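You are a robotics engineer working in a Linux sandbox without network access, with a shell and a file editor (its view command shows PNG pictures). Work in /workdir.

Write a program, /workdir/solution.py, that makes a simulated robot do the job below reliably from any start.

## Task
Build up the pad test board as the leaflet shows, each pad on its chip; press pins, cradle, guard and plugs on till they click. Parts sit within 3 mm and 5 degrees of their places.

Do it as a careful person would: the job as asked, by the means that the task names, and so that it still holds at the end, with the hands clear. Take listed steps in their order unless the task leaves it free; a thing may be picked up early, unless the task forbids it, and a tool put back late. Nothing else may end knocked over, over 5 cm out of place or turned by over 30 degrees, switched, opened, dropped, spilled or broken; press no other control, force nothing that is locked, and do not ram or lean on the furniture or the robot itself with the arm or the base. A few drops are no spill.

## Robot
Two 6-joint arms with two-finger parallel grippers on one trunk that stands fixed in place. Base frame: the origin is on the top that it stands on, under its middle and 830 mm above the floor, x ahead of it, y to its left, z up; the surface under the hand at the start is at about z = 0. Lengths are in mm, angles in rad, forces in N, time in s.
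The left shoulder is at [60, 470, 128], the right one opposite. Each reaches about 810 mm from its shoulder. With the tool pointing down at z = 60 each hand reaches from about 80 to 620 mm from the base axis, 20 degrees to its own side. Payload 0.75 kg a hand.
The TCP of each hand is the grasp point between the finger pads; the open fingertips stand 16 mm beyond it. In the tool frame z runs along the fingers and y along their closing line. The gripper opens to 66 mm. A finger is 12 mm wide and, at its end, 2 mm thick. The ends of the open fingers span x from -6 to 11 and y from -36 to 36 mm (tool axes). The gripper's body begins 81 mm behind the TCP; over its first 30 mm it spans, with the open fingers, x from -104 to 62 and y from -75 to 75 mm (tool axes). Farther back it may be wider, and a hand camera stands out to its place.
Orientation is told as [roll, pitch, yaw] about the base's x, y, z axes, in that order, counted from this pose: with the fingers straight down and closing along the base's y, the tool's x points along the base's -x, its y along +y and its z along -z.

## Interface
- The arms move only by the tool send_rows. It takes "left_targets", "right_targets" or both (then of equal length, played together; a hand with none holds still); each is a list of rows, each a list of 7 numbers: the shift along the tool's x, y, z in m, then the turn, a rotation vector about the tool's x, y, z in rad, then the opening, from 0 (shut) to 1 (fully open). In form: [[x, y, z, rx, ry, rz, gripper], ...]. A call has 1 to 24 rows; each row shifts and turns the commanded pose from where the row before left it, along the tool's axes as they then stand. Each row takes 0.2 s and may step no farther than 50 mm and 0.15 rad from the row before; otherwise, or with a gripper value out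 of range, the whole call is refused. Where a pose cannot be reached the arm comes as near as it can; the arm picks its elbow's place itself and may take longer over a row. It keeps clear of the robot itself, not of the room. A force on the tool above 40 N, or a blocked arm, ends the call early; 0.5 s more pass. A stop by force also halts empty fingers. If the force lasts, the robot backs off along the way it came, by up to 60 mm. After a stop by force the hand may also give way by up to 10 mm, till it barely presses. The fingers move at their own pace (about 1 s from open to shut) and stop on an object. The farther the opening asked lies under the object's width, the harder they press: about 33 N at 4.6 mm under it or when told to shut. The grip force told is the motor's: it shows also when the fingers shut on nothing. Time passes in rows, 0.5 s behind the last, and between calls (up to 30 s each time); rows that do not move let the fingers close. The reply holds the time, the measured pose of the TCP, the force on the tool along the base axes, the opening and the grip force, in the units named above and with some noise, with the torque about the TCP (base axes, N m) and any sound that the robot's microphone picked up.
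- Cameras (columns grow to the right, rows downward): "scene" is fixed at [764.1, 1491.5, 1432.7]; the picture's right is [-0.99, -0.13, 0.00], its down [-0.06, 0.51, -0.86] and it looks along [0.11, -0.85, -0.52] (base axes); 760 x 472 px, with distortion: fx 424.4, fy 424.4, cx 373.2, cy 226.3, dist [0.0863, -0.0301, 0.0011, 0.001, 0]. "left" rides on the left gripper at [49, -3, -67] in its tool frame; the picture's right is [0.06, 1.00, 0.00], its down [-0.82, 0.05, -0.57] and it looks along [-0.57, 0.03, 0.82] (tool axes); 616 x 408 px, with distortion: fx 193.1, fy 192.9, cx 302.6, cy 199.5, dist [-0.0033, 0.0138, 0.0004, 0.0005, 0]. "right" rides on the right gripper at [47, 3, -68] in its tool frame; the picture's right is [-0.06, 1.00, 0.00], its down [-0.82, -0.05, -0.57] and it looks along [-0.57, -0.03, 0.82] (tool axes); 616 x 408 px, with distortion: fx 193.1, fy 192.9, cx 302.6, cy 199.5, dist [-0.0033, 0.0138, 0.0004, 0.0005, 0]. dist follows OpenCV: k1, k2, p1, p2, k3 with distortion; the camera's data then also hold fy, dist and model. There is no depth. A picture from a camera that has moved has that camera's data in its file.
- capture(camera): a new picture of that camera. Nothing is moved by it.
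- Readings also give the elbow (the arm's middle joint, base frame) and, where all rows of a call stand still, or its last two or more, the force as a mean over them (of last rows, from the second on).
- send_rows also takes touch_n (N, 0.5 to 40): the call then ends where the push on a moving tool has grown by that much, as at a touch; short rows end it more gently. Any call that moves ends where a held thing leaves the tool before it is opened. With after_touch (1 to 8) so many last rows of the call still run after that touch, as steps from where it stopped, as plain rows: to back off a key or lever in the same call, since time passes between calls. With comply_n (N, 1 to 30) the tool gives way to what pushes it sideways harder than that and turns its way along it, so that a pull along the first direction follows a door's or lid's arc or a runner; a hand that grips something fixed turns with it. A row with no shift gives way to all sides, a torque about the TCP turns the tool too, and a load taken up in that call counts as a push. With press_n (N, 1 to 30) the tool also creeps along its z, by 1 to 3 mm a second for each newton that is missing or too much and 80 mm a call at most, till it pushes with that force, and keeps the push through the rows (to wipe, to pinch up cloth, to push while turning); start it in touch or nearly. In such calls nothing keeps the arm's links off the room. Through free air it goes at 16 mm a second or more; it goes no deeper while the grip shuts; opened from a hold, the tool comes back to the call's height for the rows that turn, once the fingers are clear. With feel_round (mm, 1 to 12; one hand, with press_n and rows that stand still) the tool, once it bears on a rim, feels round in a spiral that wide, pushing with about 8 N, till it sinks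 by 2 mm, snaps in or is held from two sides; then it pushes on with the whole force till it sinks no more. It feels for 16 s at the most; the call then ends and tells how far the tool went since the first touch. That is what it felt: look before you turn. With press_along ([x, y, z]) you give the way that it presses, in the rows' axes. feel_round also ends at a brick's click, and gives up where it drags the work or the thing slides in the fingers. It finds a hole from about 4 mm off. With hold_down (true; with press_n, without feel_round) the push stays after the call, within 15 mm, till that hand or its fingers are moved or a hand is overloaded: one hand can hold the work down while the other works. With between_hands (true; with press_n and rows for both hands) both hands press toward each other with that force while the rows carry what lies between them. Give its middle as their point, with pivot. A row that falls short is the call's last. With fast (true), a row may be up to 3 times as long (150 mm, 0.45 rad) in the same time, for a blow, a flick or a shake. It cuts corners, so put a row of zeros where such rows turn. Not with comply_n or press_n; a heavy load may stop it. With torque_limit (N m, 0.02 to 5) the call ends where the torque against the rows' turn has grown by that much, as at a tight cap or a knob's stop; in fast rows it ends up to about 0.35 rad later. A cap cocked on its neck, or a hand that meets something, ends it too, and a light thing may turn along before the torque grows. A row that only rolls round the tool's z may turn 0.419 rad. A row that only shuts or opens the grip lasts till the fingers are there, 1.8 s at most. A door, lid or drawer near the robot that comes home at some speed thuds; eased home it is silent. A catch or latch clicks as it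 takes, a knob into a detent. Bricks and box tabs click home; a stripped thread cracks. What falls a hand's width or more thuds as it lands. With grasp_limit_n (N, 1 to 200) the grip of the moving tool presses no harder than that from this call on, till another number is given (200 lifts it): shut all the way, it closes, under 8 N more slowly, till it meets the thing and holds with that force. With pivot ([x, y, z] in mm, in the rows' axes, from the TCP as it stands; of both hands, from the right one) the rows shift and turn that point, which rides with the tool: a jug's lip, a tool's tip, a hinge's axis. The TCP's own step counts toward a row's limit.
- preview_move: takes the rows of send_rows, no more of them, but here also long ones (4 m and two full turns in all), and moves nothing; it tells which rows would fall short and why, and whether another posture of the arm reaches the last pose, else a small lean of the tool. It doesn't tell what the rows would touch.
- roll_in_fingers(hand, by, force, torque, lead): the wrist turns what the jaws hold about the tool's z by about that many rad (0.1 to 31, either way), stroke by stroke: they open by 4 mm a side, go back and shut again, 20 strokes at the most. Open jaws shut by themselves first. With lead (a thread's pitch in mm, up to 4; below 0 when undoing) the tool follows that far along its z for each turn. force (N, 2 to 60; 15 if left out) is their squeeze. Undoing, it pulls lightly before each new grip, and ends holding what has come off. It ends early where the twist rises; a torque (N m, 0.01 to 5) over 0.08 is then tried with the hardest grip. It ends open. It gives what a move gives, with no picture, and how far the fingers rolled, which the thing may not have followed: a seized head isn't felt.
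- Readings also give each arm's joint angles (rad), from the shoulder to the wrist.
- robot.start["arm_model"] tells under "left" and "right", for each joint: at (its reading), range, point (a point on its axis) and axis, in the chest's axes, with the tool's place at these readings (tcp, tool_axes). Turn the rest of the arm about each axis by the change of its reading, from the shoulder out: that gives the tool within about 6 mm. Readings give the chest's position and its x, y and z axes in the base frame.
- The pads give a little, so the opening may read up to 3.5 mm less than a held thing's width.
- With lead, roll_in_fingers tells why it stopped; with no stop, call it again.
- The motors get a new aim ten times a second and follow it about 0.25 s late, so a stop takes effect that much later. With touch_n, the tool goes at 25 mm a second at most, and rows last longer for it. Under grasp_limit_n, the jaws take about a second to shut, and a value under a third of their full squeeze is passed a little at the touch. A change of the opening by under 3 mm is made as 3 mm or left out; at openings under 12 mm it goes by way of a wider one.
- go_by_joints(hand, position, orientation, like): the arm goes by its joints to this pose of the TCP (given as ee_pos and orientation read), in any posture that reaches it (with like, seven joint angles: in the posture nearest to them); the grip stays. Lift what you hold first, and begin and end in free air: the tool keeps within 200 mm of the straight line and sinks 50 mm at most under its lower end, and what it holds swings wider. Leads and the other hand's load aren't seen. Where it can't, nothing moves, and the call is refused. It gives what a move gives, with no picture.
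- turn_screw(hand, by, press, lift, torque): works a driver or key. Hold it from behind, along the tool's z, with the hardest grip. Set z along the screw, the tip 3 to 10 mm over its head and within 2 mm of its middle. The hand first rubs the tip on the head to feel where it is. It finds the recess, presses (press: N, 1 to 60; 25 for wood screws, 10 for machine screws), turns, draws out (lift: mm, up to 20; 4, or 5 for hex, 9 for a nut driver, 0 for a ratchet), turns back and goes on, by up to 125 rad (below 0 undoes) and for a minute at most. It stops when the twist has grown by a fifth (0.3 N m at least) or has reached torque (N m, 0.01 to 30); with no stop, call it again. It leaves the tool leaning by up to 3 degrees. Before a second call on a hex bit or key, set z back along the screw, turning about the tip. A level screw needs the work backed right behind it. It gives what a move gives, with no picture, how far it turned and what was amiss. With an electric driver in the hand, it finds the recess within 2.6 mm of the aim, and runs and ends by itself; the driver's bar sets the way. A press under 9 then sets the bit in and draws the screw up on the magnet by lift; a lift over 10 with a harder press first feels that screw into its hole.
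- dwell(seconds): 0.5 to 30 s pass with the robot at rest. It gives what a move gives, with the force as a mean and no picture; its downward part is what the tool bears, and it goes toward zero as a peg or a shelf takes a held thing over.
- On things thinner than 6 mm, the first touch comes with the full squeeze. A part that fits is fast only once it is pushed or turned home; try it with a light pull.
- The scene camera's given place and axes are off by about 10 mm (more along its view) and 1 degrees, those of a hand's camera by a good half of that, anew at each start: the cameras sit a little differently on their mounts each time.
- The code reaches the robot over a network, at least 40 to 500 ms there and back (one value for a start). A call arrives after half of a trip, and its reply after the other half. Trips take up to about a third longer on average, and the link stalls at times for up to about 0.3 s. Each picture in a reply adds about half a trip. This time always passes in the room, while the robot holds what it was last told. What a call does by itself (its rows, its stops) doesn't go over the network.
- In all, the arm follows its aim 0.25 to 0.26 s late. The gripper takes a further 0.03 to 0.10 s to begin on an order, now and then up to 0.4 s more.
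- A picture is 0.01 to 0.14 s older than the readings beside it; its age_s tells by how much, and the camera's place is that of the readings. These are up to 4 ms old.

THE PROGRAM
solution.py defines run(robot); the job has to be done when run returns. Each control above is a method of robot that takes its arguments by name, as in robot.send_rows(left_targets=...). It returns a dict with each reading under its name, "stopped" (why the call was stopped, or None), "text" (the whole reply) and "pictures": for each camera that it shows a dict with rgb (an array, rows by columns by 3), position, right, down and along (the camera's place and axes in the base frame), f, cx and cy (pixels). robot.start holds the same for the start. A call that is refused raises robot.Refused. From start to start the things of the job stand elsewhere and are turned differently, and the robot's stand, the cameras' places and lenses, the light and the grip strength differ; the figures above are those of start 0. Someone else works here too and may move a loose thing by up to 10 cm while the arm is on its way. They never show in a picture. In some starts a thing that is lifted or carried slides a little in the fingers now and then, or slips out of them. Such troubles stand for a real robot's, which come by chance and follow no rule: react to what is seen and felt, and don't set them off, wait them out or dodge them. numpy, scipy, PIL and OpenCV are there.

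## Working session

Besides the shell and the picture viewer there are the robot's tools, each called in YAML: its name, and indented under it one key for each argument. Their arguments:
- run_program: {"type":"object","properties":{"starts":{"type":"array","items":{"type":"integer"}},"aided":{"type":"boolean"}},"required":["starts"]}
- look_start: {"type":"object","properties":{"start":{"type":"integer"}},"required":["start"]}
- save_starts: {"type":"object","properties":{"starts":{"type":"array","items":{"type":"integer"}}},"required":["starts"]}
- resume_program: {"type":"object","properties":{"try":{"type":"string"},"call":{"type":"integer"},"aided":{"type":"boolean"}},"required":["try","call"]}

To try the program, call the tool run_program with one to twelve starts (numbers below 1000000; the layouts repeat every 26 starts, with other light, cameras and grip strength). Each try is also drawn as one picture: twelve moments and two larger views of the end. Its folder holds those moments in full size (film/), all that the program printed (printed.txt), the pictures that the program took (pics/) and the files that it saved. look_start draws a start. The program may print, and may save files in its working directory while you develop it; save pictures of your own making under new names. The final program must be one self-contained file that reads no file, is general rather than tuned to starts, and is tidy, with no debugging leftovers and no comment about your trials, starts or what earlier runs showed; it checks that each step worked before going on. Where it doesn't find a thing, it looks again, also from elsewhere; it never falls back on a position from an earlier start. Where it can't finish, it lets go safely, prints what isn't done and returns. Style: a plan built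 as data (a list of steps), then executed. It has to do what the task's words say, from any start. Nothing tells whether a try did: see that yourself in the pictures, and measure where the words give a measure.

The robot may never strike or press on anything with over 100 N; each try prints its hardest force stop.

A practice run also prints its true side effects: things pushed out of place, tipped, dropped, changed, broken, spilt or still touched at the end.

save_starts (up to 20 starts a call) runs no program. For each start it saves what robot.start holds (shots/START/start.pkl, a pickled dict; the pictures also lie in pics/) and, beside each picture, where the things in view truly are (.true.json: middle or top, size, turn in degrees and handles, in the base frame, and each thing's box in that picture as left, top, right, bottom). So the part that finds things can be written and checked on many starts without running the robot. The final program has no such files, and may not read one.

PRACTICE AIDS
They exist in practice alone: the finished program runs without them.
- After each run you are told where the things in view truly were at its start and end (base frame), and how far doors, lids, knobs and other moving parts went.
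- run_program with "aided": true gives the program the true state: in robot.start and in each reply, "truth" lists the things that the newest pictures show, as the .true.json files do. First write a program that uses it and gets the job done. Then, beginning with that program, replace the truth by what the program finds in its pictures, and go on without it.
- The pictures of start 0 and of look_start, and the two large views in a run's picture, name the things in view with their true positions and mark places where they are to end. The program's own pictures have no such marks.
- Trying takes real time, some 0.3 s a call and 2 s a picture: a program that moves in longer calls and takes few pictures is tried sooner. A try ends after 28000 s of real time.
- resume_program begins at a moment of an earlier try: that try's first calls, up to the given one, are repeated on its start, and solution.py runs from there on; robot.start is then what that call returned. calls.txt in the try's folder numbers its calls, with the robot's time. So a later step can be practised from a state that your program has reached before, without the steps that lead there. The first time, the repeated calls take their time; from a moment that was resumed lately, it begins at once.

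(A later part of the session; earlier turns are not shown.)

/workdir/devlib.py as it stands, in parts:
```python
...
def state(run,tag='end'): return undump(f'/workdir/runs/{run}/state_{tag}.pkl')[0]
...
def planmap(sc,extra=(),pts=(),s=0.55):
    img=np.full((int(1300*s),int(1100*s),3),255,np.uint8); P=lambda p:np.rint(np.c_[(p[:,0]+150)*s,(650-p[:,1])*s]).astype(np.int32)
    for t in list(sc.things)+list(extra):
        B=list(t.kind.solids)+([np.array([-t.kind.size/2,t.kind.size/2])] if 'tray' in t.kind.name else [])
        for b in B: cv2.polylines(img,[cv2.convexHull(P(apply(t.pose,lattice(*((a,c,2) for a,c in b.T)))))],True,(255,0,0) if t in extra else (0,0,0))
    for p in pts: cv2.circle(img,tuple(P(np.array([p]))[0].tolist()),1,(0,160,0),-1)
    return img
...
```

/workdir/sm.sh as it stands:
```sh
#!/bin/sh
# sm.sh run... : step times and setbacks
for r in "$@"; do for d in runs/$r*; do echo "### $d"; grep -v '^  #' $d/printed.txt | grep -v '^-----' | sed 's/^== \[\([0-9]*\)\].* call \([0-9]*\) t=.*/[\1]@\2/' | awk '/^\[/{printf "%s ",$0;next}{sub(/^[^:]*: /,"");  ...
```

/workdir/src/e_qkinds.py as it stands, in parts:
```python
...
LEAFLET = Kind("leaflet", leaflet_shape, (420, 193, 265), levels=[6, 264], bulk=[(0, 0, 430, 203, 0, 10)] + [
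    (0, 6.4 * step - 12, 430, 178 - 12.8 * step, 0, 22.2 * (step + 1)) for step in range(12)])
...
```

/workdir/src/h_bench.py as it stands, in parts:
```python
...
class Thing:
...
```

run_program:
  starts: [2655,2639,2752,2730,2735,2738,2751,2754]

```text
start 2655: the program ran to its end; ended at 2514 s after 1343 calls; force stops 0; side effects: none; picture: runs/066_start2655/film.png
truly, at the start (base frame, mm): pad test board middle [358.0, 33.0, 22.0], turned 45.0 degrees; gap pad middle [237.0, -198.0, 19.0], turned 49.0 degrees; gap pad middle [279.0, -149.0, 18.0], turned 49.0 degrees; gap pad middle [194.0, -247.0, 20.0], turned 49.0 degrees; heat sink middle [205.0, -120.0, 23.0], turned -121.0 degrees; cooling fan middle [523.0, 190.0, 18.0], turned 44.0 degrees; cooling fan middle [566.0, 228.0, 18.0], turned 127.0 degrees; push pin middle [286.0, -219.0, 9.0], turned 11.0 degrees; push pin middle [319.0, -130.0, 14.0], turned 45.0 degrees; fan cradle middle [608.0, 121.0, 20.0], turned 61.0 degrees; fan guard middle [707.0, 248.0, 15.0], turned -101.0 degrees; sensor plug middle [680.0, 345.0, 6.0], turned 162.0 degrees; sensor plug middle [625.0, 352.0, 6.0], turned -4.0 degrees; sensor plug middle [432.0, 135.0, 6.0], turned 37.0 degrees; test board leaflet middle [225.0, 279.0, 133.0], turned 55.0 degrees; fan board middle [567.0, 201.0, 13.0], turned 44.0 degrees
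truly, at the end (base frame, mm): pad test board middle [358.0, 33.0, 22.0], turned 45.0 degrees; heat sink middle [350.0, 42.0, 47.0], turned -135.0 degrees; cooling fan middle [335.0, 26.0, 75.0], turned -46.0 degrees; cooling fan middle [367.0, 57.0, 75.0], turned 45.0 degrees; push pin middle [409.0, 76.0, 43.0], turned 105.0 degrees; push pin middle [316.0, -18.0, 44.0], turned -31.0 degrees; fan cradle middle [350.0, 42.0, 61.0], turned 45.0 degrees; fan guard middle [806.0, 278.0, 8.0], turned -128.0 degrees; sensor plug middle [625.0, 352.0, 6.0], turned -4.0 degrees; sensor plug middle [432.0, 135.0, 6.0], turned 37.0 degrees; test board leaflet middle [220.0, 285.0, 133.0], turned 54.0 degrees; table sign middle [622.0, 580.0, 55.0], turned -41.0 degrees
truly, parts that move: seventh island drawer slides from 0 (shut) to 360 (open) mm: 0 at the start, 0 to 0 on the way, 0 at the end; sixth island drawer slides from 0 (shut) to 360 (open) mm: 0 at the start, 0 to 0 on the way, 0 at the end
l 1302 t=2412
  #1312 leaflet 0.57 588 [-3.48 -2.89 0 -0 0 0.53]
  #1312 way 25.00 [56 248 129] [-1.03 -0.84 2.24 -0.3 1.3 2.1]
  #1317 gripped 2.70 [2.7 -1.7 5.8]
  #1329 set 2.70 [4 -3.8 5.6] [0.05 0.15 -3.45]
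  #1341 leaflet 0.56 787 [2.1 6.59 -0.01 -0.04 0 0.25]
  #1343 ok 33s cpu 1s 335MB
== [20] take the hands away call 1343 t=2514
  #1343 ok 0s cpu 0s 335MB
not done: press the guard on; press the red plug in; press the white plug in; press the orange plug in; make sure that nothing has come loose
----------------------------------------------------------------------------------------------------------------------------------------------------------------------------------------------------------------------------------------------------------------------------------------------------------------------------------------------------------------------------------------------------------------------------------------------------------------------------------------------------------------------------------------------------------------------------------------------------------------------------------------------------------------------------------------------------------------------------------------------------------------------------------------------------------------------------------------------------------------------------------------------------------------------------------------------------------------------------------------------------------------------------------------------------------------------------------------------------------------------------------------------------------------------------------------------------------------------------------------------------------------------------------------------------------------------------------------------------------------------------------------------------------------------------------------------------------------------------------------------------------------------------------------------------------------------------------------------------------------------------------------------------------------------------------------------------------------------------------------------------------------------------------------------------------------------------------------------------------------------------------------------------------------------------------------------------------------------------------------------------------------------------------------------------------------------

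start 2639: the program ran to its end; ended at 3450 s after 1981 calls; force stops 1, the hardest at 40 N; side effects: none; picture: runs/066_start2639/film.png
truly, at the start (base frame, mm): pad test board middle [399.0, -13.0, 22.0], turned 121.0 degrees; gap pad middle [237.0, -194.0, 19.0], turned 45.0 degrees; gap pad middle [283.0, -148.0, 18.0], turned 45.0 degrees; gap pad middle [191.0, -240.0, 20.0], turned 45.0 degrees; heat sink middle [182.0, -140.0, 23.0], turned 45.0 degrees; cooling fan middle [580.0, 347.0, 18.0], turned -118.0 degrees; cooling fan middle [536.0, 206.0, 18.0], turned -49.0 degrees; push pin middle [284.0, -75.0, 12.0], turned 63.0 degrees; push pin middle [181.0, 8.0, 6.0], turned 120.0 degrees; push pin middle [328.0, -139.0, 14.0], turned 15.0 degrees; push pin middle [294.0, -206.0, 12.0], turned -11.0 degrees; fan cradle middle [559.0, 90.0, 20.0], turned 99.0 degrees; fan guard middle [638.0, 240.0, 16.0], turned -132.0 degrees; sensor plug middle [615.0, 138.0, 14.0], turned -138.0 degrees; sensor plug middle [397.0, 194.0, 14.0], turned 106.0 degrees; sensor plug middle [474.0, 183.0, 14.0], turned -21.0 degrees
truly, at the end (base frame, mm): pad test board middle [399.0, -13.0, 22.0], turned 121.0 degrees; heat sink middle [388.0, -19.0, 47.0], turned -58.0 degrees; cooling fan middle [400.0, -37.0, 75.0], turned -148.0 degrees; cooling fan middle [376.0, 0.0, 75.0], turned -58.0 degrees; push pin middle [339.0, 28.0, 44.0], turned -138.0 degrees; push pin middle [370.0, 46.0, 43.0], turned 81.0 degrees; push pin middle [408.0, -85.0, 44.0], turned 136.0 degrees; fan cradle middle [388.0, -19.0, 61.0], turned 122.0 degrees; fan guard middle [388.0, -19.0, 80.0], turned 122.0 degrees; sensor plug middle [453.0, -27.0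, 38.0], turned 46.0 degrees; sensor plug middle [432.0, 7.0, 38.0], turned 55.0 degrees; sensor plug middle [412.0, 41.0, 38.0], turned 60.0 degrees; test board leaflet middle [167.0, 249.0, 133.0], turned 44.0 degrees; table sign middle [622.0, 580.0, 55.0], turned -41.0 degrees
truly, parts that move: seventh island drawer slides from 0 (shut) to 360 (open) mm: 0 at the start, 0 to 0 on the way, 0 at the end; sixth island drawer slides from 0 (shut) to 360 (open) mm: 0 at the start, 0 to 0 on the way, 0 at the end
pu 0s 308MB
== [] lay down what is held call 1938 t=3349
  #1939 ok 1s cpu 0s 308MB
== [19] put the leaflet back call 1939 t=3351
  #1950 leaflet 0.38 779 [-0.31 3.84 0 -0 0 1.97]
  #1950 way 25.00 [85 233 129] [-1.22 -0.92 2.3 0.33 1.21 1.7]
  #1955 gripped 2.60 [-1.5 -2.7 2.4]
  #1966 set 2.60 [3.3 3.7 -1.1] [-0.11 0.06 -1.71]
  #1979 leaflet 0.51 767 [-1.86 1.81 -0 -0.02 0 -1.05]
  #1981 ok 46s cpu 2s 308MB
== [20] take the hands away call 1981 t=3450
  #1981 ok 0s cpu 0s 308MB
The board is built up.
------------------------------------------------------------------------------------------------------------------------------------------------------------------------------------------------------------------------------------------------------------------------------------------------------------------------------------------------------------------------------------------------------------------------------------------------------------------------------------------------------------------------------------------------------------------------------------------------------------------------------------------------------------------------------------------------------------------------------------------------------------------------------------------------------------------------------------------------------------------------------------------------------------------------------------------------------------------------------------------------------------------------------------------------------------------------------------------------------------------------------------------------------------------------------------------------------------------------------------------------------------------------------------------------------------------------------------------------------------------------------------------------------------------------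----------------------------------------------------------------------------------------------------------------------------------------------------------------------------------------------------------------------------------------------------------------------------------------------------------------------------------------------------------------------------------------------------------------------------------------------------------------------------------------------------------------------------------------------------------------------------------------------------------------------------------------------

start 2752: the program ran to its end; ended at 4289 s after 2135 calls; force stops 0; side effects: none; picture: runs/066_start2752/film.png
truly, at the start (base frame, mm): pad test board middle [391.0, 80.0, 22.0], turned -66.0 degrees; gap pad middle [209.0, -147.0, 19.0], turned 37.0 degrees; gap pad middle [260.0, -108.0, 18.0], turned 37.0 degrees; heat sink middle [162.0, -86.0, 23.0], turned 37.0 degrees; cooling fan middle [477.0, 239.0, 18.0], turned -175.0 degrees; cooling fan middle [570.0, 452.0, 18.0], turned -72.0 degrees; push pin middle [243.0, -10.0, 14.0], turned 29.0 degrees; push pin middle [320.0, -137.0, 6.0], turned -179.0 degrees; fan cradle middle [578.0, 180.0, 20.0], turned 93.0 degrees; fan guard middle [650.0, 338.0, 16.0], turned -88.0 degrees; sensor plug middle [527.0, 308.0, 14.0], turned -48.0 degrees; sensor plug middle [581.0, 382.0, 14.0], turned 24.0 degrees; sensor plug middle [423.0, 262.0, 14.0], turned 45.0 degrees; test board leaflet middle [173.0, 278.0, 133.0], turned 35.0 degrees; fan board middle [542.0, 300.0, 13.0], turned 46.0 degrees
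truly, at the end (base frame, mm): pad test board middle [391.0, 79.0, 22.0], turned -66.0 degrees; heat sink middle [402.0, 84.0, 47.0], turned -66.0 degrees; cooling fan middle [410.0, 63.0, 75.0], turned 113.0 degrees; push pin middle [445.0, 31.0, 44.0], turned 46.0 degrees; push pin middle [412.0, 17.0, 43.0], turned -7.0 degrees; fan cradle middle [402.0, 84.0, 61.0], turned 113.0 degrees; fan guard middle [402.0, 84.0, 80.0], turned -66.0 degrees; sensor plug middle [355.0, 64.0, 38.0], turned -136.0 degrees; sensor plug middle [371.0, 27.0, 38.0], turned -150.0 degrees; test board leaflet middle [171.0, 284.0, 133.0], turned 35.0 degrees; fan board middle [543.0, 300.0, 13.0], turned 46.0 degrees; table sign middle [622.0, 651.0, 55.0], turned -41.0 degrees
truly, parts that move: seventh island drawer slides from 0 (shut) to 360 (open) mm: 0 at the start, 0 to 0 on the way, 0 at the end; sixth island drawer slides from 0 (shut) to 360 (open) mm: 0 at the start, 0 to 0 on the way, 0 at the end
0s 323MB
== [] lay down what is held call 2089 t=4157
  #2090 ok 1s cpu 0s 323MB
== [19] put the leaflet back call 2090 t=4160
  #2102 leaflet 0.49 718 [0.21 -0.69 0 0.01 -0 0.35]
  #2102 way 25.00 [14 238 128] [-1.74 -0.85 2.28 0.55 1.45 -2.17]
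  #2107 gripped 2.60 [1.8 -1 6.4]
  #2119 set 2.60 [4 -1.4 5.7] [-1.51 0.49 -3.11]
  #2133 leaflet 0.60 830 [-0.31 5.62 -0.01 -0.03 0 0.27]
  #2135 ok 47s cpu 2s 323MB
== [20] take the hands away call 2135 t=4289
  #2135 ok 0s cpu 0s 323MB
The board is built up.
----------------------------------------------------------------------------------------------------------------------------------------------------------------------------------------------------------------------------------------------------------------------------------------------------------------------------------------------------------------------------------------------------------------------------------------------------------------------------------------------------------------------------------------------------------------------------------------------------------------------------------------------------------------------------------------------------------------------------------------------------------------------------------------------------------------------------------------------------------------------------------------------------------------------------------------------------------------------------------------------------------------------------------------------------------------------------------------------------------------------------------------------------------------------------------------------------------------------------------------------------------------------------------------------------------------------------------------------------------------------------------------------------------------------------------------------------------------------------------------------------------------------------------------------------------------------------------------------------------------------------------------------------------------------------------------------------------------------------------------------------------------------------------------------------------------------------------------------------------------------------------------------------------------------------------------------------------------------------------------------------------------------------------------------------------------------

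start 2730: the program ran to its end; ended at 3068 s after 1865 calls; force stops 0; side effects: none; picture: runs/066_start2730/film.png
truly, at the start (base frame, mm): pad test board middle [446.0, -15.0, 22.0], turned 18.0 degrees; gap pad middle [619.0, -188.0, 19.0], turned 135.0 degrees; gap pad middle [573.0, -142.0, 18.0], turned 135.0 degrees; gap pad middle [665.0, -233.0, 20.0], turned 135.0 degrees; heat sink middle [564.0, -242.0, 23.0], turned 135.0 degrees; cooling fan middle [269.0, 30.0, 18.0], turned 14.0 degrees; cooling fan middle [45.0, 150.0, 18.0], turned 79.0 degrees; push pin middle [702.0, -262.0, 14.0], turned -96.0 degrees; push pin middle [488.0, -246.0, 14.0], turned -108.0 degrees; push pin middle [427.0, -240.0, 14.0], turned -119.0 degrees; fan cradle middle [276.0, 121.0, 20.0], turned 139.0 degrees; fan guard middle [165.0, 245.0, 16.0], turned 159.0 degrees; sensor plug middle [119.0, 200.0, 14.0], turned 132.0 degrees; sensor plug middle [346.0, 126.0, 14.0], turned -121.0 degrees; sensor plug middle [199.0, 99.0, 14.0], turned 163.0 degrees; fan board middle [190.0, 122.0, 13.0], turned 139.0 degrees
truly, at the end (base frame, mm): pad test board middle [439.0, -8.0, 22.0], turned 14.0 degrees; heat sink middle [436.0, 4.0, 47.0], turned -166.0 degrees; cooling fan middle [415.0, -1.0, 75.0], turned -76.0 degrees; cooling fan middle [457.0, 10.0, 75.0], turned -76.0 degrees; push pin middle [376.0, -30.0, 44.0], turned -116.0 degrees; push pin middle [367.0, 5.0, 43.0], turned -72.0 degrees; push pin middle [496.0, 37.0, 43.0], turned -153.0 degrees; fan cradle middle [436.0, 4.0, 61.0], turned 14.0 degrees; fan guard middle [436.0, 4.0, 80.0], turned 14.0 degrees; sensor plug middle [409.0, -56.0, 38.0], turned -44.0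 degrees; sensor plug middle [448.0, -46.0, 38.0], turned -66.0 degrees; test board leaflet middle [199.0, -278.0, 133.0], turned 147.0 degrees
truly, parts that move: seventh island drawer slides from 0 (shut) to 360 (open) mm: 0 at the start, 0 to 0 on the way, 0 at the end; sixth island drawer slides from 0 (shut) to 360 (open) mm: 0 at the start, 0 to 0 on the way, 0 at the end
s 332MB
== [] lay down what is held call 1821 t=2960
  #1822 ok 1s cpu 0s 332MB
== [19] put the leaflet back call 1822 t=2962
  #1834 leaflet 0.44 632 [1.86 2.98 0 0.01 0 1.02]
  #1834 way 25.00 [16 240 128] [-1.39 -0.91 2.26 0.15 1.31 1.37]
  #1839 gripped 2.70 [0.4 0 4.8]
  #1851 set 2.70 [-2.4 -0.4 5.6] [0.09 0.16 -3.53]
  #1863 leaflet 0.65 777 [-2.29 3.43 -0.01 -0.03 0.01 0.08]
  #1865 ok 40s cpu 2s 332MB
== [20] take the hands away call 1865 t=3067
  #1865 ok 0s cpu 0s 332MB
The board is built up.
------------------------------------------------------------------------------------------------------------------------------------------------------------------------------------------------------------------------------------------------------------------------------------------------------------------------------------------------------------------------------------------------------------------------------------------------------------------------------------------------------------------------------------------------------------------------------------------------------------------------------------------------------------------------------------------------------------------------------------------------------------------------------------------------------------------------------------------------------------------------------------------------------------------------------------------------------------------------------------------------------------------------------------------------------------------------------------------------------------------------------------------------------------------------------------------------------------------------------------------------------------------------------------------------------------------------------------------------------------------------------------------------------------------------------------------------------------------------------------------------------------------------------------------------------------------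----------------------------------------------------------------------------------------------------------------------------------------------------------------------------------------------------------------------------------------------------------------------------------------------------------------------------------------------------------------------------------------------------------------------------------------------------------------------------------------------------

start 2735: the program ran to its end; ended at 3462 s after 1776 calls; force stops 0; side effects: none; picture: runs/066_start2735/film.png
truly, at the start (base frame, mm): pad test board middle [417.0, -17.0, 22.0], turned 59.0 degrees; gap pad middle [226.0, -191.0, 19.0], turned 48.0 degrees; gap pad middle [270.0, -142.0, 18.0], turned 48.0 degrees; heat sink middle [169.0, -139.0, 23.0], turned 48.0 degrees; cooling fan middle [576.0, 269.0, 18.0], turned 126.0 degrees; cooling fan middle [496.0, 153.0, 18.0], turned -147.0 degrees; fan cradle middle [590.0, 118.0, 20.0], turned 134.0 degrees; fan guard middle [732.0, 234.0, 12.0], turned 80.0 degrees; sensor plug middle [432.0, 172.0, 14.0], turned -148.0 degrees; sensor plug middle [588.0, 351.0, 14.0], turned -85.0 degrees; sensor plug middle [643.0, 261.0, 14.0], turned -154.0 degrees; test board leaflet middle [217.0, 274.0, 133.0], turned 42.0 degrees; fan board middle [560.0, 232.0, 13.0], turned 46.0 degrees; heat sink board middle [178.0, -147.0, 13.0], turned 48.0 degrees; seventh island drawer middle [451.0, -211.0, -171.0], slid to 0.0 (shut 0.0, open 360.0); table sign middle [622.0, 580.0, 55.0], turned -41.0 degrees
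truly, at the end (base frame, mm): pad test board middle [416.0, -18.0, 22.0], turned 59.0 degrees; heat sink middle [405.0, -12.0, 47.0], turned 59.0 degrees; cooling fan middle [416.0, 7.0, 75.0], turned 59.0 degrees; cooling fan middle [394.0, -30.0, 75.0], turned -121.0 degrees; push pin middle [387.0, -78.0, 43.0], turned -32.0 degrees; push pin middle [424.0, 54.0, 43.0], turned -164.0 degrees; push pin middle [356.0, -60.0, 43.0], turned -113.0 degrees; push pin middle [455.0, 35.0, 44.0], turned 146.0 degrees; fan cradle middle [405.0, -12.0, 61.0], turned 59.0 degrees; fan guard middle [405.0, -12.0, 80.0], turned 59.0 degrees; sensor plug middle [429.0, -73.0, 38.0], turned -44.0 degrees; sensor plug middle [470.0, -4.0, 38.0], turned -87.0 degrees; test board leaflet middle [213.0, 281.0, 133.0], turned 42.0 degrees; table sign middle [622.0, 580.0, 55.0], turned -41.0 degrees; fan board middle [561.0, 232.0, 13.0], turned 46.0 degrees
truly, parts that move: seventh island drawer slides from 0 (shut) to 360 (open) mm: 0 at the start, 0 to 0 on the way, 0 at the end; sixth island drawer slides from 0 (shut) to 360 (open) mm: 0 at the start, 0 to 0 on the way, 0 at the end
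33MB
== [] lay down what is held call 1729 t=3345
  #1730 ok 1s cpu 0s 333MB
== [19] put the leaflet back call 1730 t=3347
  #1743 leaflet 0.64 594 [0.79 -1.02 0 0.01 -0 1.68]
  #1743 way 25.00 [8.7 249 131] [-1.23 -0.89 2.26 -0.07 1.23 1.65]
  #1749 gripped 2.40 [-2.4 -3.2 -0.5]
  #1762 set 2.40 [3.7 -3 0.7] [1.2 0.85 -2.14]
  #1774 leaflet 0.61 720 [-2.04 4.61 -0.01 -0.03 -0 0.45]
  #1776 ok 48s cpu 1s 333MB
== [20] take the hands away call 1776 t=3462
  #1776 ok 0s cpu 0s 333MB
The board is built up.
-------------------------------------------------------------------------------------------------------------------------------------------------------------------------------------------------------------------------------------------------------------------------------------------------------------------------------------------------------------------------------------------------------------------------------------------------------------------------------------------------------------------------------------------------------------------------------------------------------------------------------------------------------------------------------------------------------------------------------------------------------------------------------------------------------------------------------------------------------------------------------------------------------------------------------------------------------------------------------------------------------------------------------------------------------------------------------------------------------------------------------------------------------------------------------------------------------------------------------------------------------------------------------------------------------------------------------------------------------------------------------------------------------------------------------------------------------------------------------------------------------------------------------------------------------------------------------------------------------------------------------------------------------------------------------------------------------------------------------------------------------------------------------------------------------------------------------------------------------------------------------------------------------------------------------------------------------------------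---------------------------------------------------------------------------------------------------

start 2738: the program ran to its end; ended at 4676 s after 2847 calls; force stops 0; side effects: none; picture: runs/066_start2738/film.png
truly, at the start (base frame, mm): pad test board middle [461.0, -136.0, 22.0], turned 111.0 degrees; gap pad middle [701.0, -272.0, 19.0], turned 133.0 degrees; gap pad middle [657.0, -225.0, 18.0], turned 133.0 degrees; gap pad middle [746.0, -320.0, 20.0], turned 133.0 degrees; heat sink middle [645.0, -325.0, 23.0], turned 133.0 degrees; cooling fan middle [307.0, -3.0, 18.0], turned -171.0 degrees; cooling fan middle [232.0, 76.0, 18.0], turned 135.0 degrees; push pin middle [587.0, -340.0, 14.0], turned -28.0 degrees; push pin middle [521.0, -291.0, 14.0], turned 160.0 degrees; fan cradle middle [129.0, 87.0, 18.0], turned 130.0 degrees; fan guard middle [335.0, 113.0, 16.0], turned 16.0 degrees; sensor plug middle [361.0, 49.0, 14.0], turned -47.0 degrees; sensor plug middle [274.0, 198.0, 14.0], turned -69.0 degrees; sensor plug middle [128.0, 145.0, 6.0], turned 43.0 degrees; test board leaflet middle [239.0, -320.0, 133.0], turned 152.0 degrees; fan board middle [279.0, 60.0, 13.0], turned 135.0 degrees
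truly, at the end (base frame, mm): pad test board middle [461.0, -136.0, 22.0], turned 111.0 degrees; heat sink middle [450.0, -140.0, 47.0], turned 111.0 degrees; cooling fan middle [458.0, -160.0, 75.0], turned 111.0 degrees; cooling fan middle [442.0, -120.0, 75.0], turned -159.0 degrees; push pin middle [409.0, -85.0, 44.0], turned -17.0 degrees; push pin middle [491.0, -195.0, 45.0], turned -44.0 degrees; push pin middle [442.0, -72.0, 43.0], turned 77.0 degrees; push pin middle [457.0, -208.0, 43.0], turned 35.0 degrees; fan cradle middle [450.0, -140.0, 61.0], turned 111.0 degrees; fan guard middle [450.0, -140.0, 80.0], turned 112.0 degrees; sensor plug middle [512.0, -159.0, 38.0], turned -41.0 degrees; sensor plug middle [309.0, -385.0, 6.0], turned 109.0 degrees; sensor plug middle [128.0, 145.0, 6.0], turned 43.0 degrees; test board leaflet middle [237.0, -325.0, 142.0], turned 152.0 degrees
truly, parts that move: seventh island drawer slides from 0 (shut) to 360 (open) mm: 0 at the start, 0 to 0 on the way, 0 at the end; sixth island drawer slides from 0 (shut) to 360 (open) mm: 0 at the start, 0 to 0 on the way, 0 at the end
 1s cpu 0s 333MB
== [19] put the leaflet back call 2806 t=4577
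  #2819 leaflet 0.54 631 [1.93 2.56 0 -0 0 -0]
  #2819 way 25.00 [84 235 130] [-1.87 -0.81 2.23 0.34 1.33 0.77]
  #2824 gripped 2.50 [-2.2 -0.3 8.6]
  #2834 set 2.50 [2.5 -3 0.3] [-0.95 1.5 6.57]
  #2846 leaflet 0.40 725 [-8.75 5.11 -0 -0 0 2.69]
  #2847 ok 47s cpu 2s 333MB
== [20] take the hands away call 2847 t=4676
  #2847 ok 0s cpu 0s 333MB
not done: press the white plug in; press the orange plug in; make sure that nothing has come loose
----------------------------------------------------------------------------------------------------------------------------------------------------------------------------------------------------------------------------------------------------------------------------------------------------------------------------------------------------------------------------------------------------------------------------------------------------------------------------------------------------------------------------------------------------------------------------------------------------------------------------------------------------------------------------------------------------------------------------------------------------------------------------------------------------------------------------------------------------------------------------------------------------------------------------------------------------------------------------------------------------------------------------------------------------------------------------------------------------------------------------------------------------------------------------------------------------------------------------------------------------------------------------------------------------------------------------------------------------------------------------------------------------------------------------------------------------------------------------------------------------------------------------------------------------------------------------------------------------------------------------------------------------------------------------------------------------------------------------------------------------------------------------------------------------------------------------------------------------------------------------------------------------------------------------------------------------------------------------------------------------------------------------------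------------------------------------

start 2751: the program ran to its end; ended at 3521 s after 1768 calls; force stops 0; side effects: none; picture: runs/066_start2751/film.png
truly, at the start (base frame, mm): pad test board middle [382.0, 14.0, 22.0], turned 45.0 degrees; gap pad middle [244.0, -214.0, 19.0], turned 48.0 degrees; gap pad middle [287.0, -166.0, 18.0], turned 48.0 degrees; gap pad middle [200.0, -262.0, 20.0], turned 48.0 degrees; heat sink middle [187.0, -162.0, 23.0], turned 48.0 degrees; cooling fan middle [566.0, 182.0, 18.0], turned -29.0 degrees; cooling fan middle [564.0, 350.0, 18.0], turned -148.0 degrees; push pin middle [322.0, -150.0, 14.0], turned 138.0 degrees; fan cradle middle [565.0, 58.0, 19.0], turned 114.0 degrees; fan guard middle [705.0, 264.0, 14.0], turned 4.0 degrees; sensor plug middle [426.0, 134.0, 6.0], turned -29.0 degrees; sensor plug middle [629.0, 206.0, 14.0], turned 8.0 degrees; sensor plug middle [437.0, 221.0, 14.0], turned 31.0 degrees; test board leaflet middle [265.0, 260.0, 133.0], turned 46.0 degrees; heat sink board middle [196.0, -170.0, 13.0], turned 48.0 degrees; fan board middle [555.0, 216.0, 13.0], turned 45.0 degrees
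truly, at the end (base frame, mm): pad test board middle [382.0, 14.0, 22.0], turned 45.0 degrees; heat sink middle [373.0, 23.0, 47.0], turned 45.0 degrees; cooling fan middle [388.0, 39.0, 75.0], turned -135.0 degrees; cooling fan middle [357.0, 7.0, 75.0], turned 136.0 degrees; push pin middle [314.0, -11.0, 44.0], turned -134.0 degrees; push pin middle [407.0, 82.0, 43.0], turned -153.0 degrees; push pin middle [339.0, -37.0, 45.0], turned 26.0 degrees; push pin middle [433.0, 56.0, 43.0], turned 133.0 degrees; fan cradle middle [373.0, 23.0, 61.0], turned 45.0 degrees; fan guard middle [373.0, 23.0, 80.0], turned -135.0 degrees; sensor plug middle [381.0, -42.0, 38.0], turned -28.0 degrees; sensor plug middle [409.0, -14.0, 38.0], turned -48.0 degrees; sensor plug middle [438.0, 15.0, 38.0], turned -74.0 degrees; test board leaflet middle [263.0, 262.0, 133.0], turned 45.0 degrees; table sign middle [622.0, 580.0, 55.0], turned -41.0 degrees
truly, parts that move: seventh island drawer slides from 0 (shut) to 360 (open) mm: 0 at the start, 0 to 0 on the way, 0 at the end; sixth island drawer slides from 0 (shut) to 360 (open) mm: 0 at the start, 0 to 0 on the way, 0 at the end
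307MB
== [] lay down what is held call 1721 t=3404
  #1722 ok 5s cpu 0s 307MB
== [19] put the leaflet back call 1722 t=3407
  #1735 leaflet 0.62 712 [0.7 -1.43 0 0.01 -0 0.9]
  #1735 way 25.00 [4.14 297 128] [-1.38 -0.71 2.18 -0.01 1.13 1.68]
  #1742 gripped 2.50 [-2.2 -2.5 -1.1]
  #1755 set 2.50 [5.6 -4 1.5] [1.06 -0.26 -2.55]
  #1767 leaflet 0.54 653 [-2.05 1.61 -0 -0.02 -0 -0.44]
  #1768 ok 41s cpu 1s 307MB
== [20] take the hands away call 1768 t=3521
  #1768 ok 0s cpu 0s 307MB
The board is built up.
-------------------------------------------------------------------------------------------------------------------------------------------------------------------------------------------------------------------------------------------------------------------------------------------------------------------------------------------------------------------------------------------------------------------------------------------------------------------------------------------------------------------------------------------------------------------------------------------------------------------------------------------------------------------------------------------------------------------------------------------------------------------------------------------------------------------------------------------------------------------------------------------------------------------------------------------------------------------------------------------------------------------------------------------------------------------------------------------------------------------------------------------------------------------------------------------------------------------------------------------------------------------------------------------------------------------------------------------------------------------------------------------------------------------------------------------------------------------------------------------------------------------------------------------------------------------------------------------------------------------------------------------------------------------------------------------------------------------------------------------------------------------------------------------------------------------------------------------------------------------------------------------------------------------------------------------------------------------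---------------------------------------------------------------------------------------------------

start 2754: the program ran to its end; ended at 7673 s after 4015 calls; force stops 3, the hardest at 42 N; side effects: none; picture: runs/066_start2754/film.png
truly, at the start (base frame, mm): pad test board middle [413.0, 87.0, 22.0], turned -29.0 degrees; gap pad middle [314.0, -131.0, 19.0], turned 46.0 degrees; gap pad middle [359.0, -84.0, 18.0], turned 46.0 degrees; gap pad middle [268.0, -178.0, 20.0], turned 46.0 degrees; heat sink middle [150.0, -127.0, 23.0], turned -18.0 degrees; cooling fan middle [642.0, 198.0, 18.0], turned 92.0 degrees; cooling fan middle [644.0, 331.0, 18.0], turned 43.0 degrees; push pin middle [300.0, -202.0, 14.0], turned -124.0 degrees; push pin middle [262.0, -226.0, 14.0], turned 18.0 degrees; push pin middle [316.0, -80.0, 14.0], turned -42.0 degrees; push pin middle [342.0, -6.0, 14.0], turned 47.0 degrees; fan cradle middle [731.0, 257.0, 20.0], turned 140.0 degrees; fan guard middle [698.0, 388.0, 16.0], turned 149.0 degrees; sensor plug middle [483.0, 177.0, 6.0], turned -61.0 degrees; sensor plug middle [499.0, 199.0, 16.0], turned -108.0 degrees; sensor plug middle [566.0, 313.0, 14.0], turned -100.0 degrees
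truly, at the end (base frame, mm): pad test board middle [360.0, 30.0, 22.0], turned 9.0 degrees; heat sink middle [359.0, 41.0, 47.0], turned 9.0 degrees; cooling fan middle [381.0, 44.0, 76.0], turned 98.0 degrees; cooling fan middle [338.0, 38.0, 76.0], turned 98.0 degrees; push pin middle [421.0, 69.0, 44.0], turned -93.0 degrees; push pin middle [296.0, 14.0, 43.0], turned -109.0 degrees; push pin middle [427.0, 34.0, 44.0], turned -24.0 degrees; fan cradle middle [359.0, 41.0, 62.0], turned -171.0 degrees; fan guard middle [359.0, 41.0, 82.0], turned -172.0 degrees; sensor plug middle [327.0, -15.0, 38.0], turned -52.0 degrees; sensor plug middle [366.0, -9.0, 38.0], turned 102.0 degrees; sensor plug middle [406.0, -3.0, 38.0], turned -107.0 degrees; test board leaflet middle [241.0, 292.0, 143.0], turned 80.0 degrees
truly, parts that move: seventh island drawer slides from 0 (shut) to 360 (open) mm: 0 at the start, 0 to 0 on the way, 0 at the end; sixth island drawer slides from 0 (shut) to 360 (open) mm: 0 at the start, 0 to 0 on the way, 0 at the end
ut the leaflet back: the leaflet doesn't stand where it should
  #3772 leaflet 0.28 440 [31 -0.01 -0 0 -0 0.06]
  #3822 leaflet 0.19 485 [21 0.89 0 -0 -0 -0.39]
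  #3872 leaflet 0.23 498 [70 0.11 0 -0 -0 -0.22]
  #3922 leaflet 0.22 517 [62 -0.75 0 0 0 0.62]
  #3972 leaflet 0.22 515 [48 0.63 0 -0 -0 -0.25]
put the leaflet back: the leaflet doesn't stand where it should
  #4013 FAILED 3834s cpu 339s 335MB
== [20] take the hands away call 4013 t=7659
  #4015 ok 4s cpu 0s 335MB
not done: put the leaflet back
----------------------------------------------------------------------------------------------------------------------------------------------------------------------------------------------------------------------------------------------------------------------------------------------------------------------------------------------------------------------------------------------------------------------------------------------------------------------------------------------------------------------------------------------------------------------------------------------------------------------------------------------------------------------------------------------------------------------------------------------------------------------------------------------------------------------------------------------------------------------------------------------------------------------------------------------------------------------------------------------------------------------------------------------------------------------------------------------------------------------------------------------------------------------------------------------------------------------------------------------------------------------------------------------------------------------------------------------------------------------------------------------------------------------------------------------------------------------------------------------------------------------------------------------------------------------------------------------------------------------------------------------------------------------------------------------------------------------------------------------------------------------------------------------------------------------------------------------------------------------------------------------------------------------------------------------------------------------------------------------------------------------------------------------------------------------
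```

```bash
cd /workdir; cp -r src old/src_066; ./sm.sh 066 2>&1 | cut -c1-170 | head -90; awk '/== \[14\]/,/== \[19\]/' runs/066_start2655/printed.txt | cut -c1-170 | head -90
```

```text
### runs/066_start2639
     ! '1', 'OMP_NUM_THREADS': '1'} 2
[0]@0 [1]@134 [2]@196 [3]@423 [4]@471 [5]@525 [6]@574 [7]@626 [8]@694 [9]@796 
     ! the pin isn't between the fingers
[10]@934 [11]@1136 [12]@1215 [13]@1261 [14]@1312 [15]@1380 [16]@1447 
     ! no white plug is to be seen
[17]@1871 [18]@1938 []@1938 [19]@1939 [20]@1981 
     ! The board is built up.

  #1854 STOPPED left stopped in row 2 (left hand): the force on the tool passed its limit at 40 N (the readings are from after the stop); the commande
### runs/066_start2655
     ! '1', 'OMP_NUM_THREADS': '1'} 2
[0]@0 [1]@137 [2]@197 [3]@350 [4]@394 [5]@440 [6]@499 [7]@564 [8]@617 [9]@679 [10]@741 [11]@808 [12]@948 [13]@1013 [14]@1073 
     ! the guard isn't between the fingers
     ! the guard can't be grasped
     ! the guard can't be grasped
     ! the guard can't be grasped
     ! the guard can't be grasped
     ! the guard can't be grasped
     ! the guard can't be grasped
     ! the guard can't be grasped
     ! the guard can't be grasped
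     ! the guard can't be grasped
[]@1302 [19]@1302 [20]@1343 
     ! press the guard on; press the red plug in; press the white plug in; press the orange plug in; make sure that nothing has come loose

### runs/066_start2730
     ! '1', 'OMP_NUM_THREADS': '1'} 2
[0]@0 [1]@133 [2]@192 [3]@355 [4]@398 [5]@461 
     ! the yellow pad doesn't sit right
     ! the yellow pad isn't between the fingers
[6]@642 [7]@711 [8]@767 [9]@859 [10]@958 [11]@1075 
     ! the cradle can't be held over its place
[12]@1203 [13]@1262 [14]@1358 [15]@1434 
     ! the board isn't where it was
[16]@1621 [17]@1719 [18]@1821 []@1821 [19]@1822 [20]@1865 
     ! The board is built up.

### runs/066_start2735
     ! '1', 'OMP_NUM_THREADS': '1'} 2
[0]@0 [1]@136 [2]@196 [3]@420 [4]@464 [5]@509 [6]@558 [7]@625 [8]@686 [9]@764 [10]@869 [11]@963 [12]@1037 [13]@1089 [14]@1156 [15]@1288 [16]@1529 [17]@1634 [18]@1729 []@1
     ! The board is built up.

### runs/066_start2738
     ! '1', 'OMP_NUM_THREADS': '1'} 2
[0]@0 [1]@132 [2]@190 [3]@364 [4]@421 
     ! the pink pad doesn't sit right
[5]@538 [6]@584 [7]@648 [8]@722 [9]@787 [10]@890 [11]@1040 [12]@1103 [13]@1150 [14]@1208 [15]@1282 [16]@1390 
     ! the white plug can't be brought to its place
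     ! the white plug can't be brought to its place
     ! the white plug can't be brought to its place
     ! the white plug can't be brought to its place
     ! the white plug can't be brought to its place
     ! the white plug can't be brought to its place
     ! the white plug can't be brought to its place
     ! the white plug can't be brought to its place
     ! the white plug can't be brought to its place
     ! the white plug can't be brought to its place
[]@2805 [19]@2806 [20]@2847 
     ! press the white plug in; press the orange plug in; make sure that nothing has come loose

### runs/066_start2751
     ! '1', 'OMP_NUM_THREADS': '1'} 2
[0]@0 [1]@134 [2]@194 [3]@379 [4]@424 [5]@472 [6]@516 [7]@576 [8]@647 [9]@712 [10]@842 [11]@1052 [12]@1105 [13]@1163 [14]@1221 [15]@1293 
     ! the red plug isn't between the fingers
[16]@1496 [17]@1596 [18]@1721 []@1721 [19]@1722 [20]@1768 
     ! The board is built up.

### runs/066_start2752
     ! '1', 'OMP_NUM_THREADS': '1'} 2
[0]@0 [1]@134 [2]@194 [3]@486 [4]@537 [5]@594 [6]@647 
     ! the heat sink doesn't sit right
[7]@788 [8]@881 [9]@1001 
     ! the right arm has no free way
[10]@1180 
     ! the pin can't be held over its place
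[11]@1424 [12]@1500 [13]@1548 [14]@1606 [15]@1669 [16]@1745 
     ! the fingers catch on something beside the white plug
[17]@2016 [18]@2089 []@2089 [19]@2090 [20]@2135 
     ! The board is built up.

  #842   taken SLID [-0.25 -0.38 -0.96 -0.34 7.34 -0]
### runs/066_start2754
     ! '1', 'OMP_NUM_THREADS': '1'} 2
[0]@0 [1]@133 [2]@193 [3]@397 [4]@448 
     ! the pink pad doesn't sit right
     ! the pink pad doesn't sit right
[5]@607 [6]@658 [7]@708 [8]@778 [9]@845 [10]@906 [11]@970 [12]@1042 [13]@1097 [14]@1157 [15]@1220 [16]@1322 [17]@1415 [18]@1518 []@1518 [19]@1519 
     ! the leaflet doesn't stand where it should
     ! the leaflet doesn't stand where it should
== [14] press the guard on call 1073 t=1919
  #1075 move guard Push left 10.63 False
  #1083 approach guard [0.25 0.21]
  #1090 approach guard [0.8 0.06]
  #1090   refit 0.68 [-2.62 2.01 2.06]
  #1092 move guard Push left 18.67 False
  #1099 approach guard [0.69]
  #1099 move guard Push left 21.50 False
  #1106 approach guard [0.67]
  #1106 then Push 22.23 False
  #1111 at 0.48 [-0.17 -0.54 -0.69] 46.20 0 [-8.5 2.4 3.6]
  #1117 nudged [-1.69 -0.27 0.34] [-30 6.8 3.4]
  #1120 move guard Move left 16.83 False
  #1129 approach guard [0.68 0.32]
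  #1129 then Move 19.72 False
  #1135 at -0.61 [0.31 0.46 0.5] 47.75 60.12 [-19 11 0.5]
  #1136 shut 0.00
press the guard on: the guard isn't between the fingers
  #1156 guard [0.79]
  #1158 move guard Move left inf True
press the guard on: the guard can't be grasped
  #1174 guard [0.76]
  #1176 move guard Move left inf True
press the guard on: the guard can't be grasped
  #1192 guard [0.78]
  #1194 move guard Move left inf True
press the guard on: the guard can't be grasped
  #1210 guard [0.77]
  #1212 move guard Move left inf True
press the guard on: the guard can't be grasped
  #1228 guard [0.79]
  #1230 move guard Move left inf True
press the guard on: the guard can't be grasped
  #1246 guard [0.77]
  #1248 move guard Move left inf True
press the guard on: the guard can't be grasped
  #1264 guard [0.78]
  #1266 move guard Move left inf True
press the guard on: the guard can't be grasped
  #1282 guard [0.77]
  #1284 move guard Move left inf True
press the guard on: the guard can't be grasped
  #1300 guard [0.78]
  #1302 move guard Move left inf True
press the guard on: the guard can't be grasped
  #1302 FAILED 319s cpu 68s 335MB
== [] lay down what is held call 1302 t=2412
  #1302 ok 0s cpu 0s 335MB
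== [19] put the leaflet back call 1302 t=2412
```

```bash
cd /workdir && awk '/== \[16\]/,/== \[19\]/' runs/066_start2738/printed.txt | cut -c1-150 | head -75; echo ======; awk '/== \[18\]/,/== \[20\]/' runs/066_start2754/printed.txt | cut -c1-150 | head -30; awk '/== \[1\]/,/== \[2\]/' runs/066_start2754/printed.txt | cut -c1-150;  grep -n "STOPPED\|heard" runs/066_start2754/printed.txt | cut -c1-200
```

```text
== [16] press the white plug in call 1390 t=2098
  #1392 move white plug Move left 8.56 False
  #1400 approach white plug [0.53 0]
  #1400 then Move 8.56 False
  #1407 at -0.06 [0.69 -0.14 0.09] 2.71 24.60 [-2.8 1.8 4.3]
  #1408 shut 11.50
  #1418 move white plug Move right 8.66 False
  #1426 approach white plug [0.59 0.29 0]
  #1426 then Move 8.67 False
  #1433 at -0.37 [0.22 0.3 0.34] 8.35 24.60 [-5.2 -8.8 3.4]
  #1434 shut 11.50
  #1446 move white plug Move right 8.57 False
  #1455 approach white plug [0.58]
  #1455 then Move 8.57 False
  #1463 at -0.79 [0.37 0.39 0.78] 2.07 24.60 [-1.2 -2 2.4]
  #1464 shut 11.50
  #1476 move white plug Move left 8.58 False
  #1485 approach white plug [0.58]
  #1485 then Move 9.30 False
  #1491 at 0.00 [-0.17 0.28 0.01] 5.58 24.60 [5.5 -7.4 4]
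  #1492 shut 11.50
  #1501 move white plug Move right 8.56 False
  #1510 approach white plug [0.76 0.31]
  #1510 then Move 8.53 False
  #1516 at 0.42 [-0.03 0.04 -0.42] 8.48 24.60 [0.5 0.6 4.6]
  #1517 shut 11.50
press the white plug in: the white plug can't be brought to its place
  #1531 move white plug Move left 8.62 False
  #1540 approach white plug [0.49]
  #1546 approach white plug [0.53]
  #1546   refit 0.47 [0.06 0.61 1]
  #1547 then Move 8.96 False
  #1555 at -0.51 [0.28 0.22 0.48] 8.65 24.60 [0.1 0.1 5.6]
  #1556 shut 11.50
  #1567 move white plug Move right 8.64 False
  #1576 approach white plug [0.52]
  #1576 then Move 8.64 False
  #1583 at -0.26 [0.13 0.44 0.26] 0.47 24.60 [0.3 0.7 0.5]
  #1584 shut 11.50
  #1595 move white plug Move right 8.55 False
  #1604 approach white plug [0.69 0.03]
  #1604 then Move 8.55 False
  #1610 at -0.30 [0.42 0.08 0.31] 1.09 24.60 [0.4 -0.7 5.6]
  #1611 shut 11.50
  #1623 move white plug Move right 8.55 False
  #1632 approach white plug [0.72 0.27 0.03]
  #1632 then Move 8.55 False
  #1638 at 0.34 [0.47 -0.24 -0.33] 1.46 24.60 [-0.4 -1.3 4.7]
  #1639 shut 11.50
  #1650 move white plug Move right 8.55 False
  #1659 approach white plug [0.74 0.01]
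  #1659 then Move 8.55 False
  #1665 at 0.75 [0.52 -0.04 -0.74] 0.98 24.60 [-0.7 0.7 4.6]
  #1666 shut 11.50
press the white plug in: the white plug can't be brought to its place
  #1679 move white plug Move right 8.55 False
  #1688 approach white plug [0.73 0]
  #1688 then Move 8.55 False
  #1694 at -0.05 [-0.55 -0.5 0.05] 0.49 24.60 [1.9 5.2 4.9]
  #1695 shut 11.50
  #1708 move white plug Move right 8.55 False
  #1717 approach white plug [0.71 0.05]
  #1717 then Move 8.55 False
  #1725 at -0.77 [-0.11 -0.31 0.77] 1.28 24.60 [-0.1 1.1 1]
  #1726 shut 11.50
  #1738 move white plug Move right 8.55 False
  #1747 approach white plug [0.72 0.03]
  #1747 then Move 8.55 False
  #1753 at 0.33 [0.58 -0.06 -0.33] 0.39 24.60 [0.8 0.1 5.1]
  #1754 shut 11.50
  #1764 move white plug Move right 8.55 False
  #1772 approach white plug [0.68 0.06]
  #1772 then Move 8.55 False
  #1779 at -0.07 [0.1 -0.02 0.07] 1.03 24.60 [-1 0.6 4.8]
  #1780 shut 11.50
======
== [18] make sure that nothing has come loose call 1518 t=2653
  #1518 ok 0s cpu 0s 335MB
== [] lay down what is held call 1518 t=2653
  #1519 ok 1s cpu 0s 335MB
== [19] put the leaflet back call 1519 t=2655
  #1531 leaflet 0.48 698 [-4.47 -1.36 0 0.01 0 0.46]
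  #1531 way 25.00 [115 241 128] [-1.07 -0.85 2.28 0.18 1.1 1.91]
  #1536 gripped 2.70 [-1.9 -1.2 -0.1]
  #1543 STOPPED left stopped in row 3 (left hand): the force on the tool passed its limit at 40 N (the readings are from after the stop); the commande
  #1545 STOPPED left stopped in row 7 (left hand): the force on the tool passed its limit at 42 N (the readings are from after the stop); the commande
  #1546 STOPPED left stopped in row 9 (left hand): the force on the tool passed its limit at 40 N (the readings are from after the stop); the commande
  #1551 set 6.70 [-0.3 -0.9 -6.3] [24 -21 79]
  #1563 leaflet 0.17 775 [-13 24 -0 -0 0 -0.95]
  #1613 leaflet 0.26 457 [26 0.8 0 -0 0 -0.06]
  #1644 TEXT left heard: pop
  #1663 leaflet 0.25 438 [-34 -1.8 0 -0 -0 0.2]
  #1713 leaflet 0.27 413 [-5.57 1.08 -0 0 0 -0.24]
put the leaflet back: the leaflet doesn't stand where it should
  #1763 leaflet 0.21 520 [56 -0.28 0 -0 -0 -0.25]
  #1813 leaflet 0.24 493 [9.68 1.42 0 0 0 -0.17]
  #1863 leaflet 0.24 508 [67 1.24 0 -0 -0 -0.27]
  #1913 leaflet 0.21 481 [23 0.77 -0 0 0 0.05]
  #1963 leaflet 0.27 466 [32 1.19 -0 -0 -0 -0.15]
put the leaflet back: the leaflet doesn't stand where it should
  #2014 leaflet 0.28 455 [10 1.26 -0 0 0 -0.2]
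  #2064 leaflet 0.29 489 [-16 0.41 0 -0 -0 0.1]
  #2114 leaflet 0.35 465 [88 0.39 0 -0 -0 0.08]
  #2164 leaflet 0.25 470 [22 0.65 -0 0 0 -0.21]
  #2214 leaflet 0.22 460 [-1.42 1.25 -0 -0 -0 -0.26]
put the leaflet back: the leaflet doesn't stand where it should
== [1] make room for the arms call 133 t=263
  #149 aside 125 0.00 25.00
  #162 leaflet 0.49 661 [-3.52 -1.12 -0 -0.02 0 0.66]
  #162 way 25.00 [127 241 128] [1.19 -0.84 2.27 0.12 1.07 2.01]
  #166 gripped 2.70 [0.2 0 7]
  #178 set 2.70 [3.1 2.3 3.2] [-0.5 1.43 0.33]
  #191 leaflet 0.40 738 [8.94 2.05 0 0.01 0 -0.54]
  #193 ok 96s cpu 4s 277MB
== [2] find the parts call 193 t=430
153:  #768 TEXT right heard: snap
172:  #835 TEXT right heard: snap
191:  #896 TEXT right heard: snap
210:  #960 TEXT right heard: snap
229:  #1032 TEXT left heard: snap
285:  #1210 TEXT left heard: snap
309:  #1312 TEXT left heard: snap
335:  #1405 TEXT left heard: snap
359:  #1508 TEXT left heard: snap
372:  #1543 STOPPED left stopped in row 3 (left hand): the force on the tool passed its limit at 40 N (the readings are from after the stop); the commanded pose is n [0.3 2.2 0]
373:  #1545 STOPPED left stopped in row 7 (left hand): the force on the tool passed its limit at 42 N (the readings are from after the stop); the commanded pose is n [-2.7 1 -1.5]
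374:  #1546 STOPPED left stopped in row 9 (left hand): the force on the tool passed its limit at 40 N (the readings are from after the stop); the commanded pose is n [-0.4 -1 4.7]
378:  #1644 TEXT left heard: pop
```

```bash
cd /workdir && python - <<'E'
from devlib import *
T=[]
for run,tag in (('066_start2655','14'),('066_start2738','16'),('066_start2754','19')):
    sc=state(run,tag); ex=[Thing(LEAFLET,sc.leaflet_home)] if sc.leaflet_home is not None else []
    T.append(planmap(sc,ex,s=0.6))
cv2.imwrite('v/vv.png',np.hstack(T))
E
```

```text
(no output)
```

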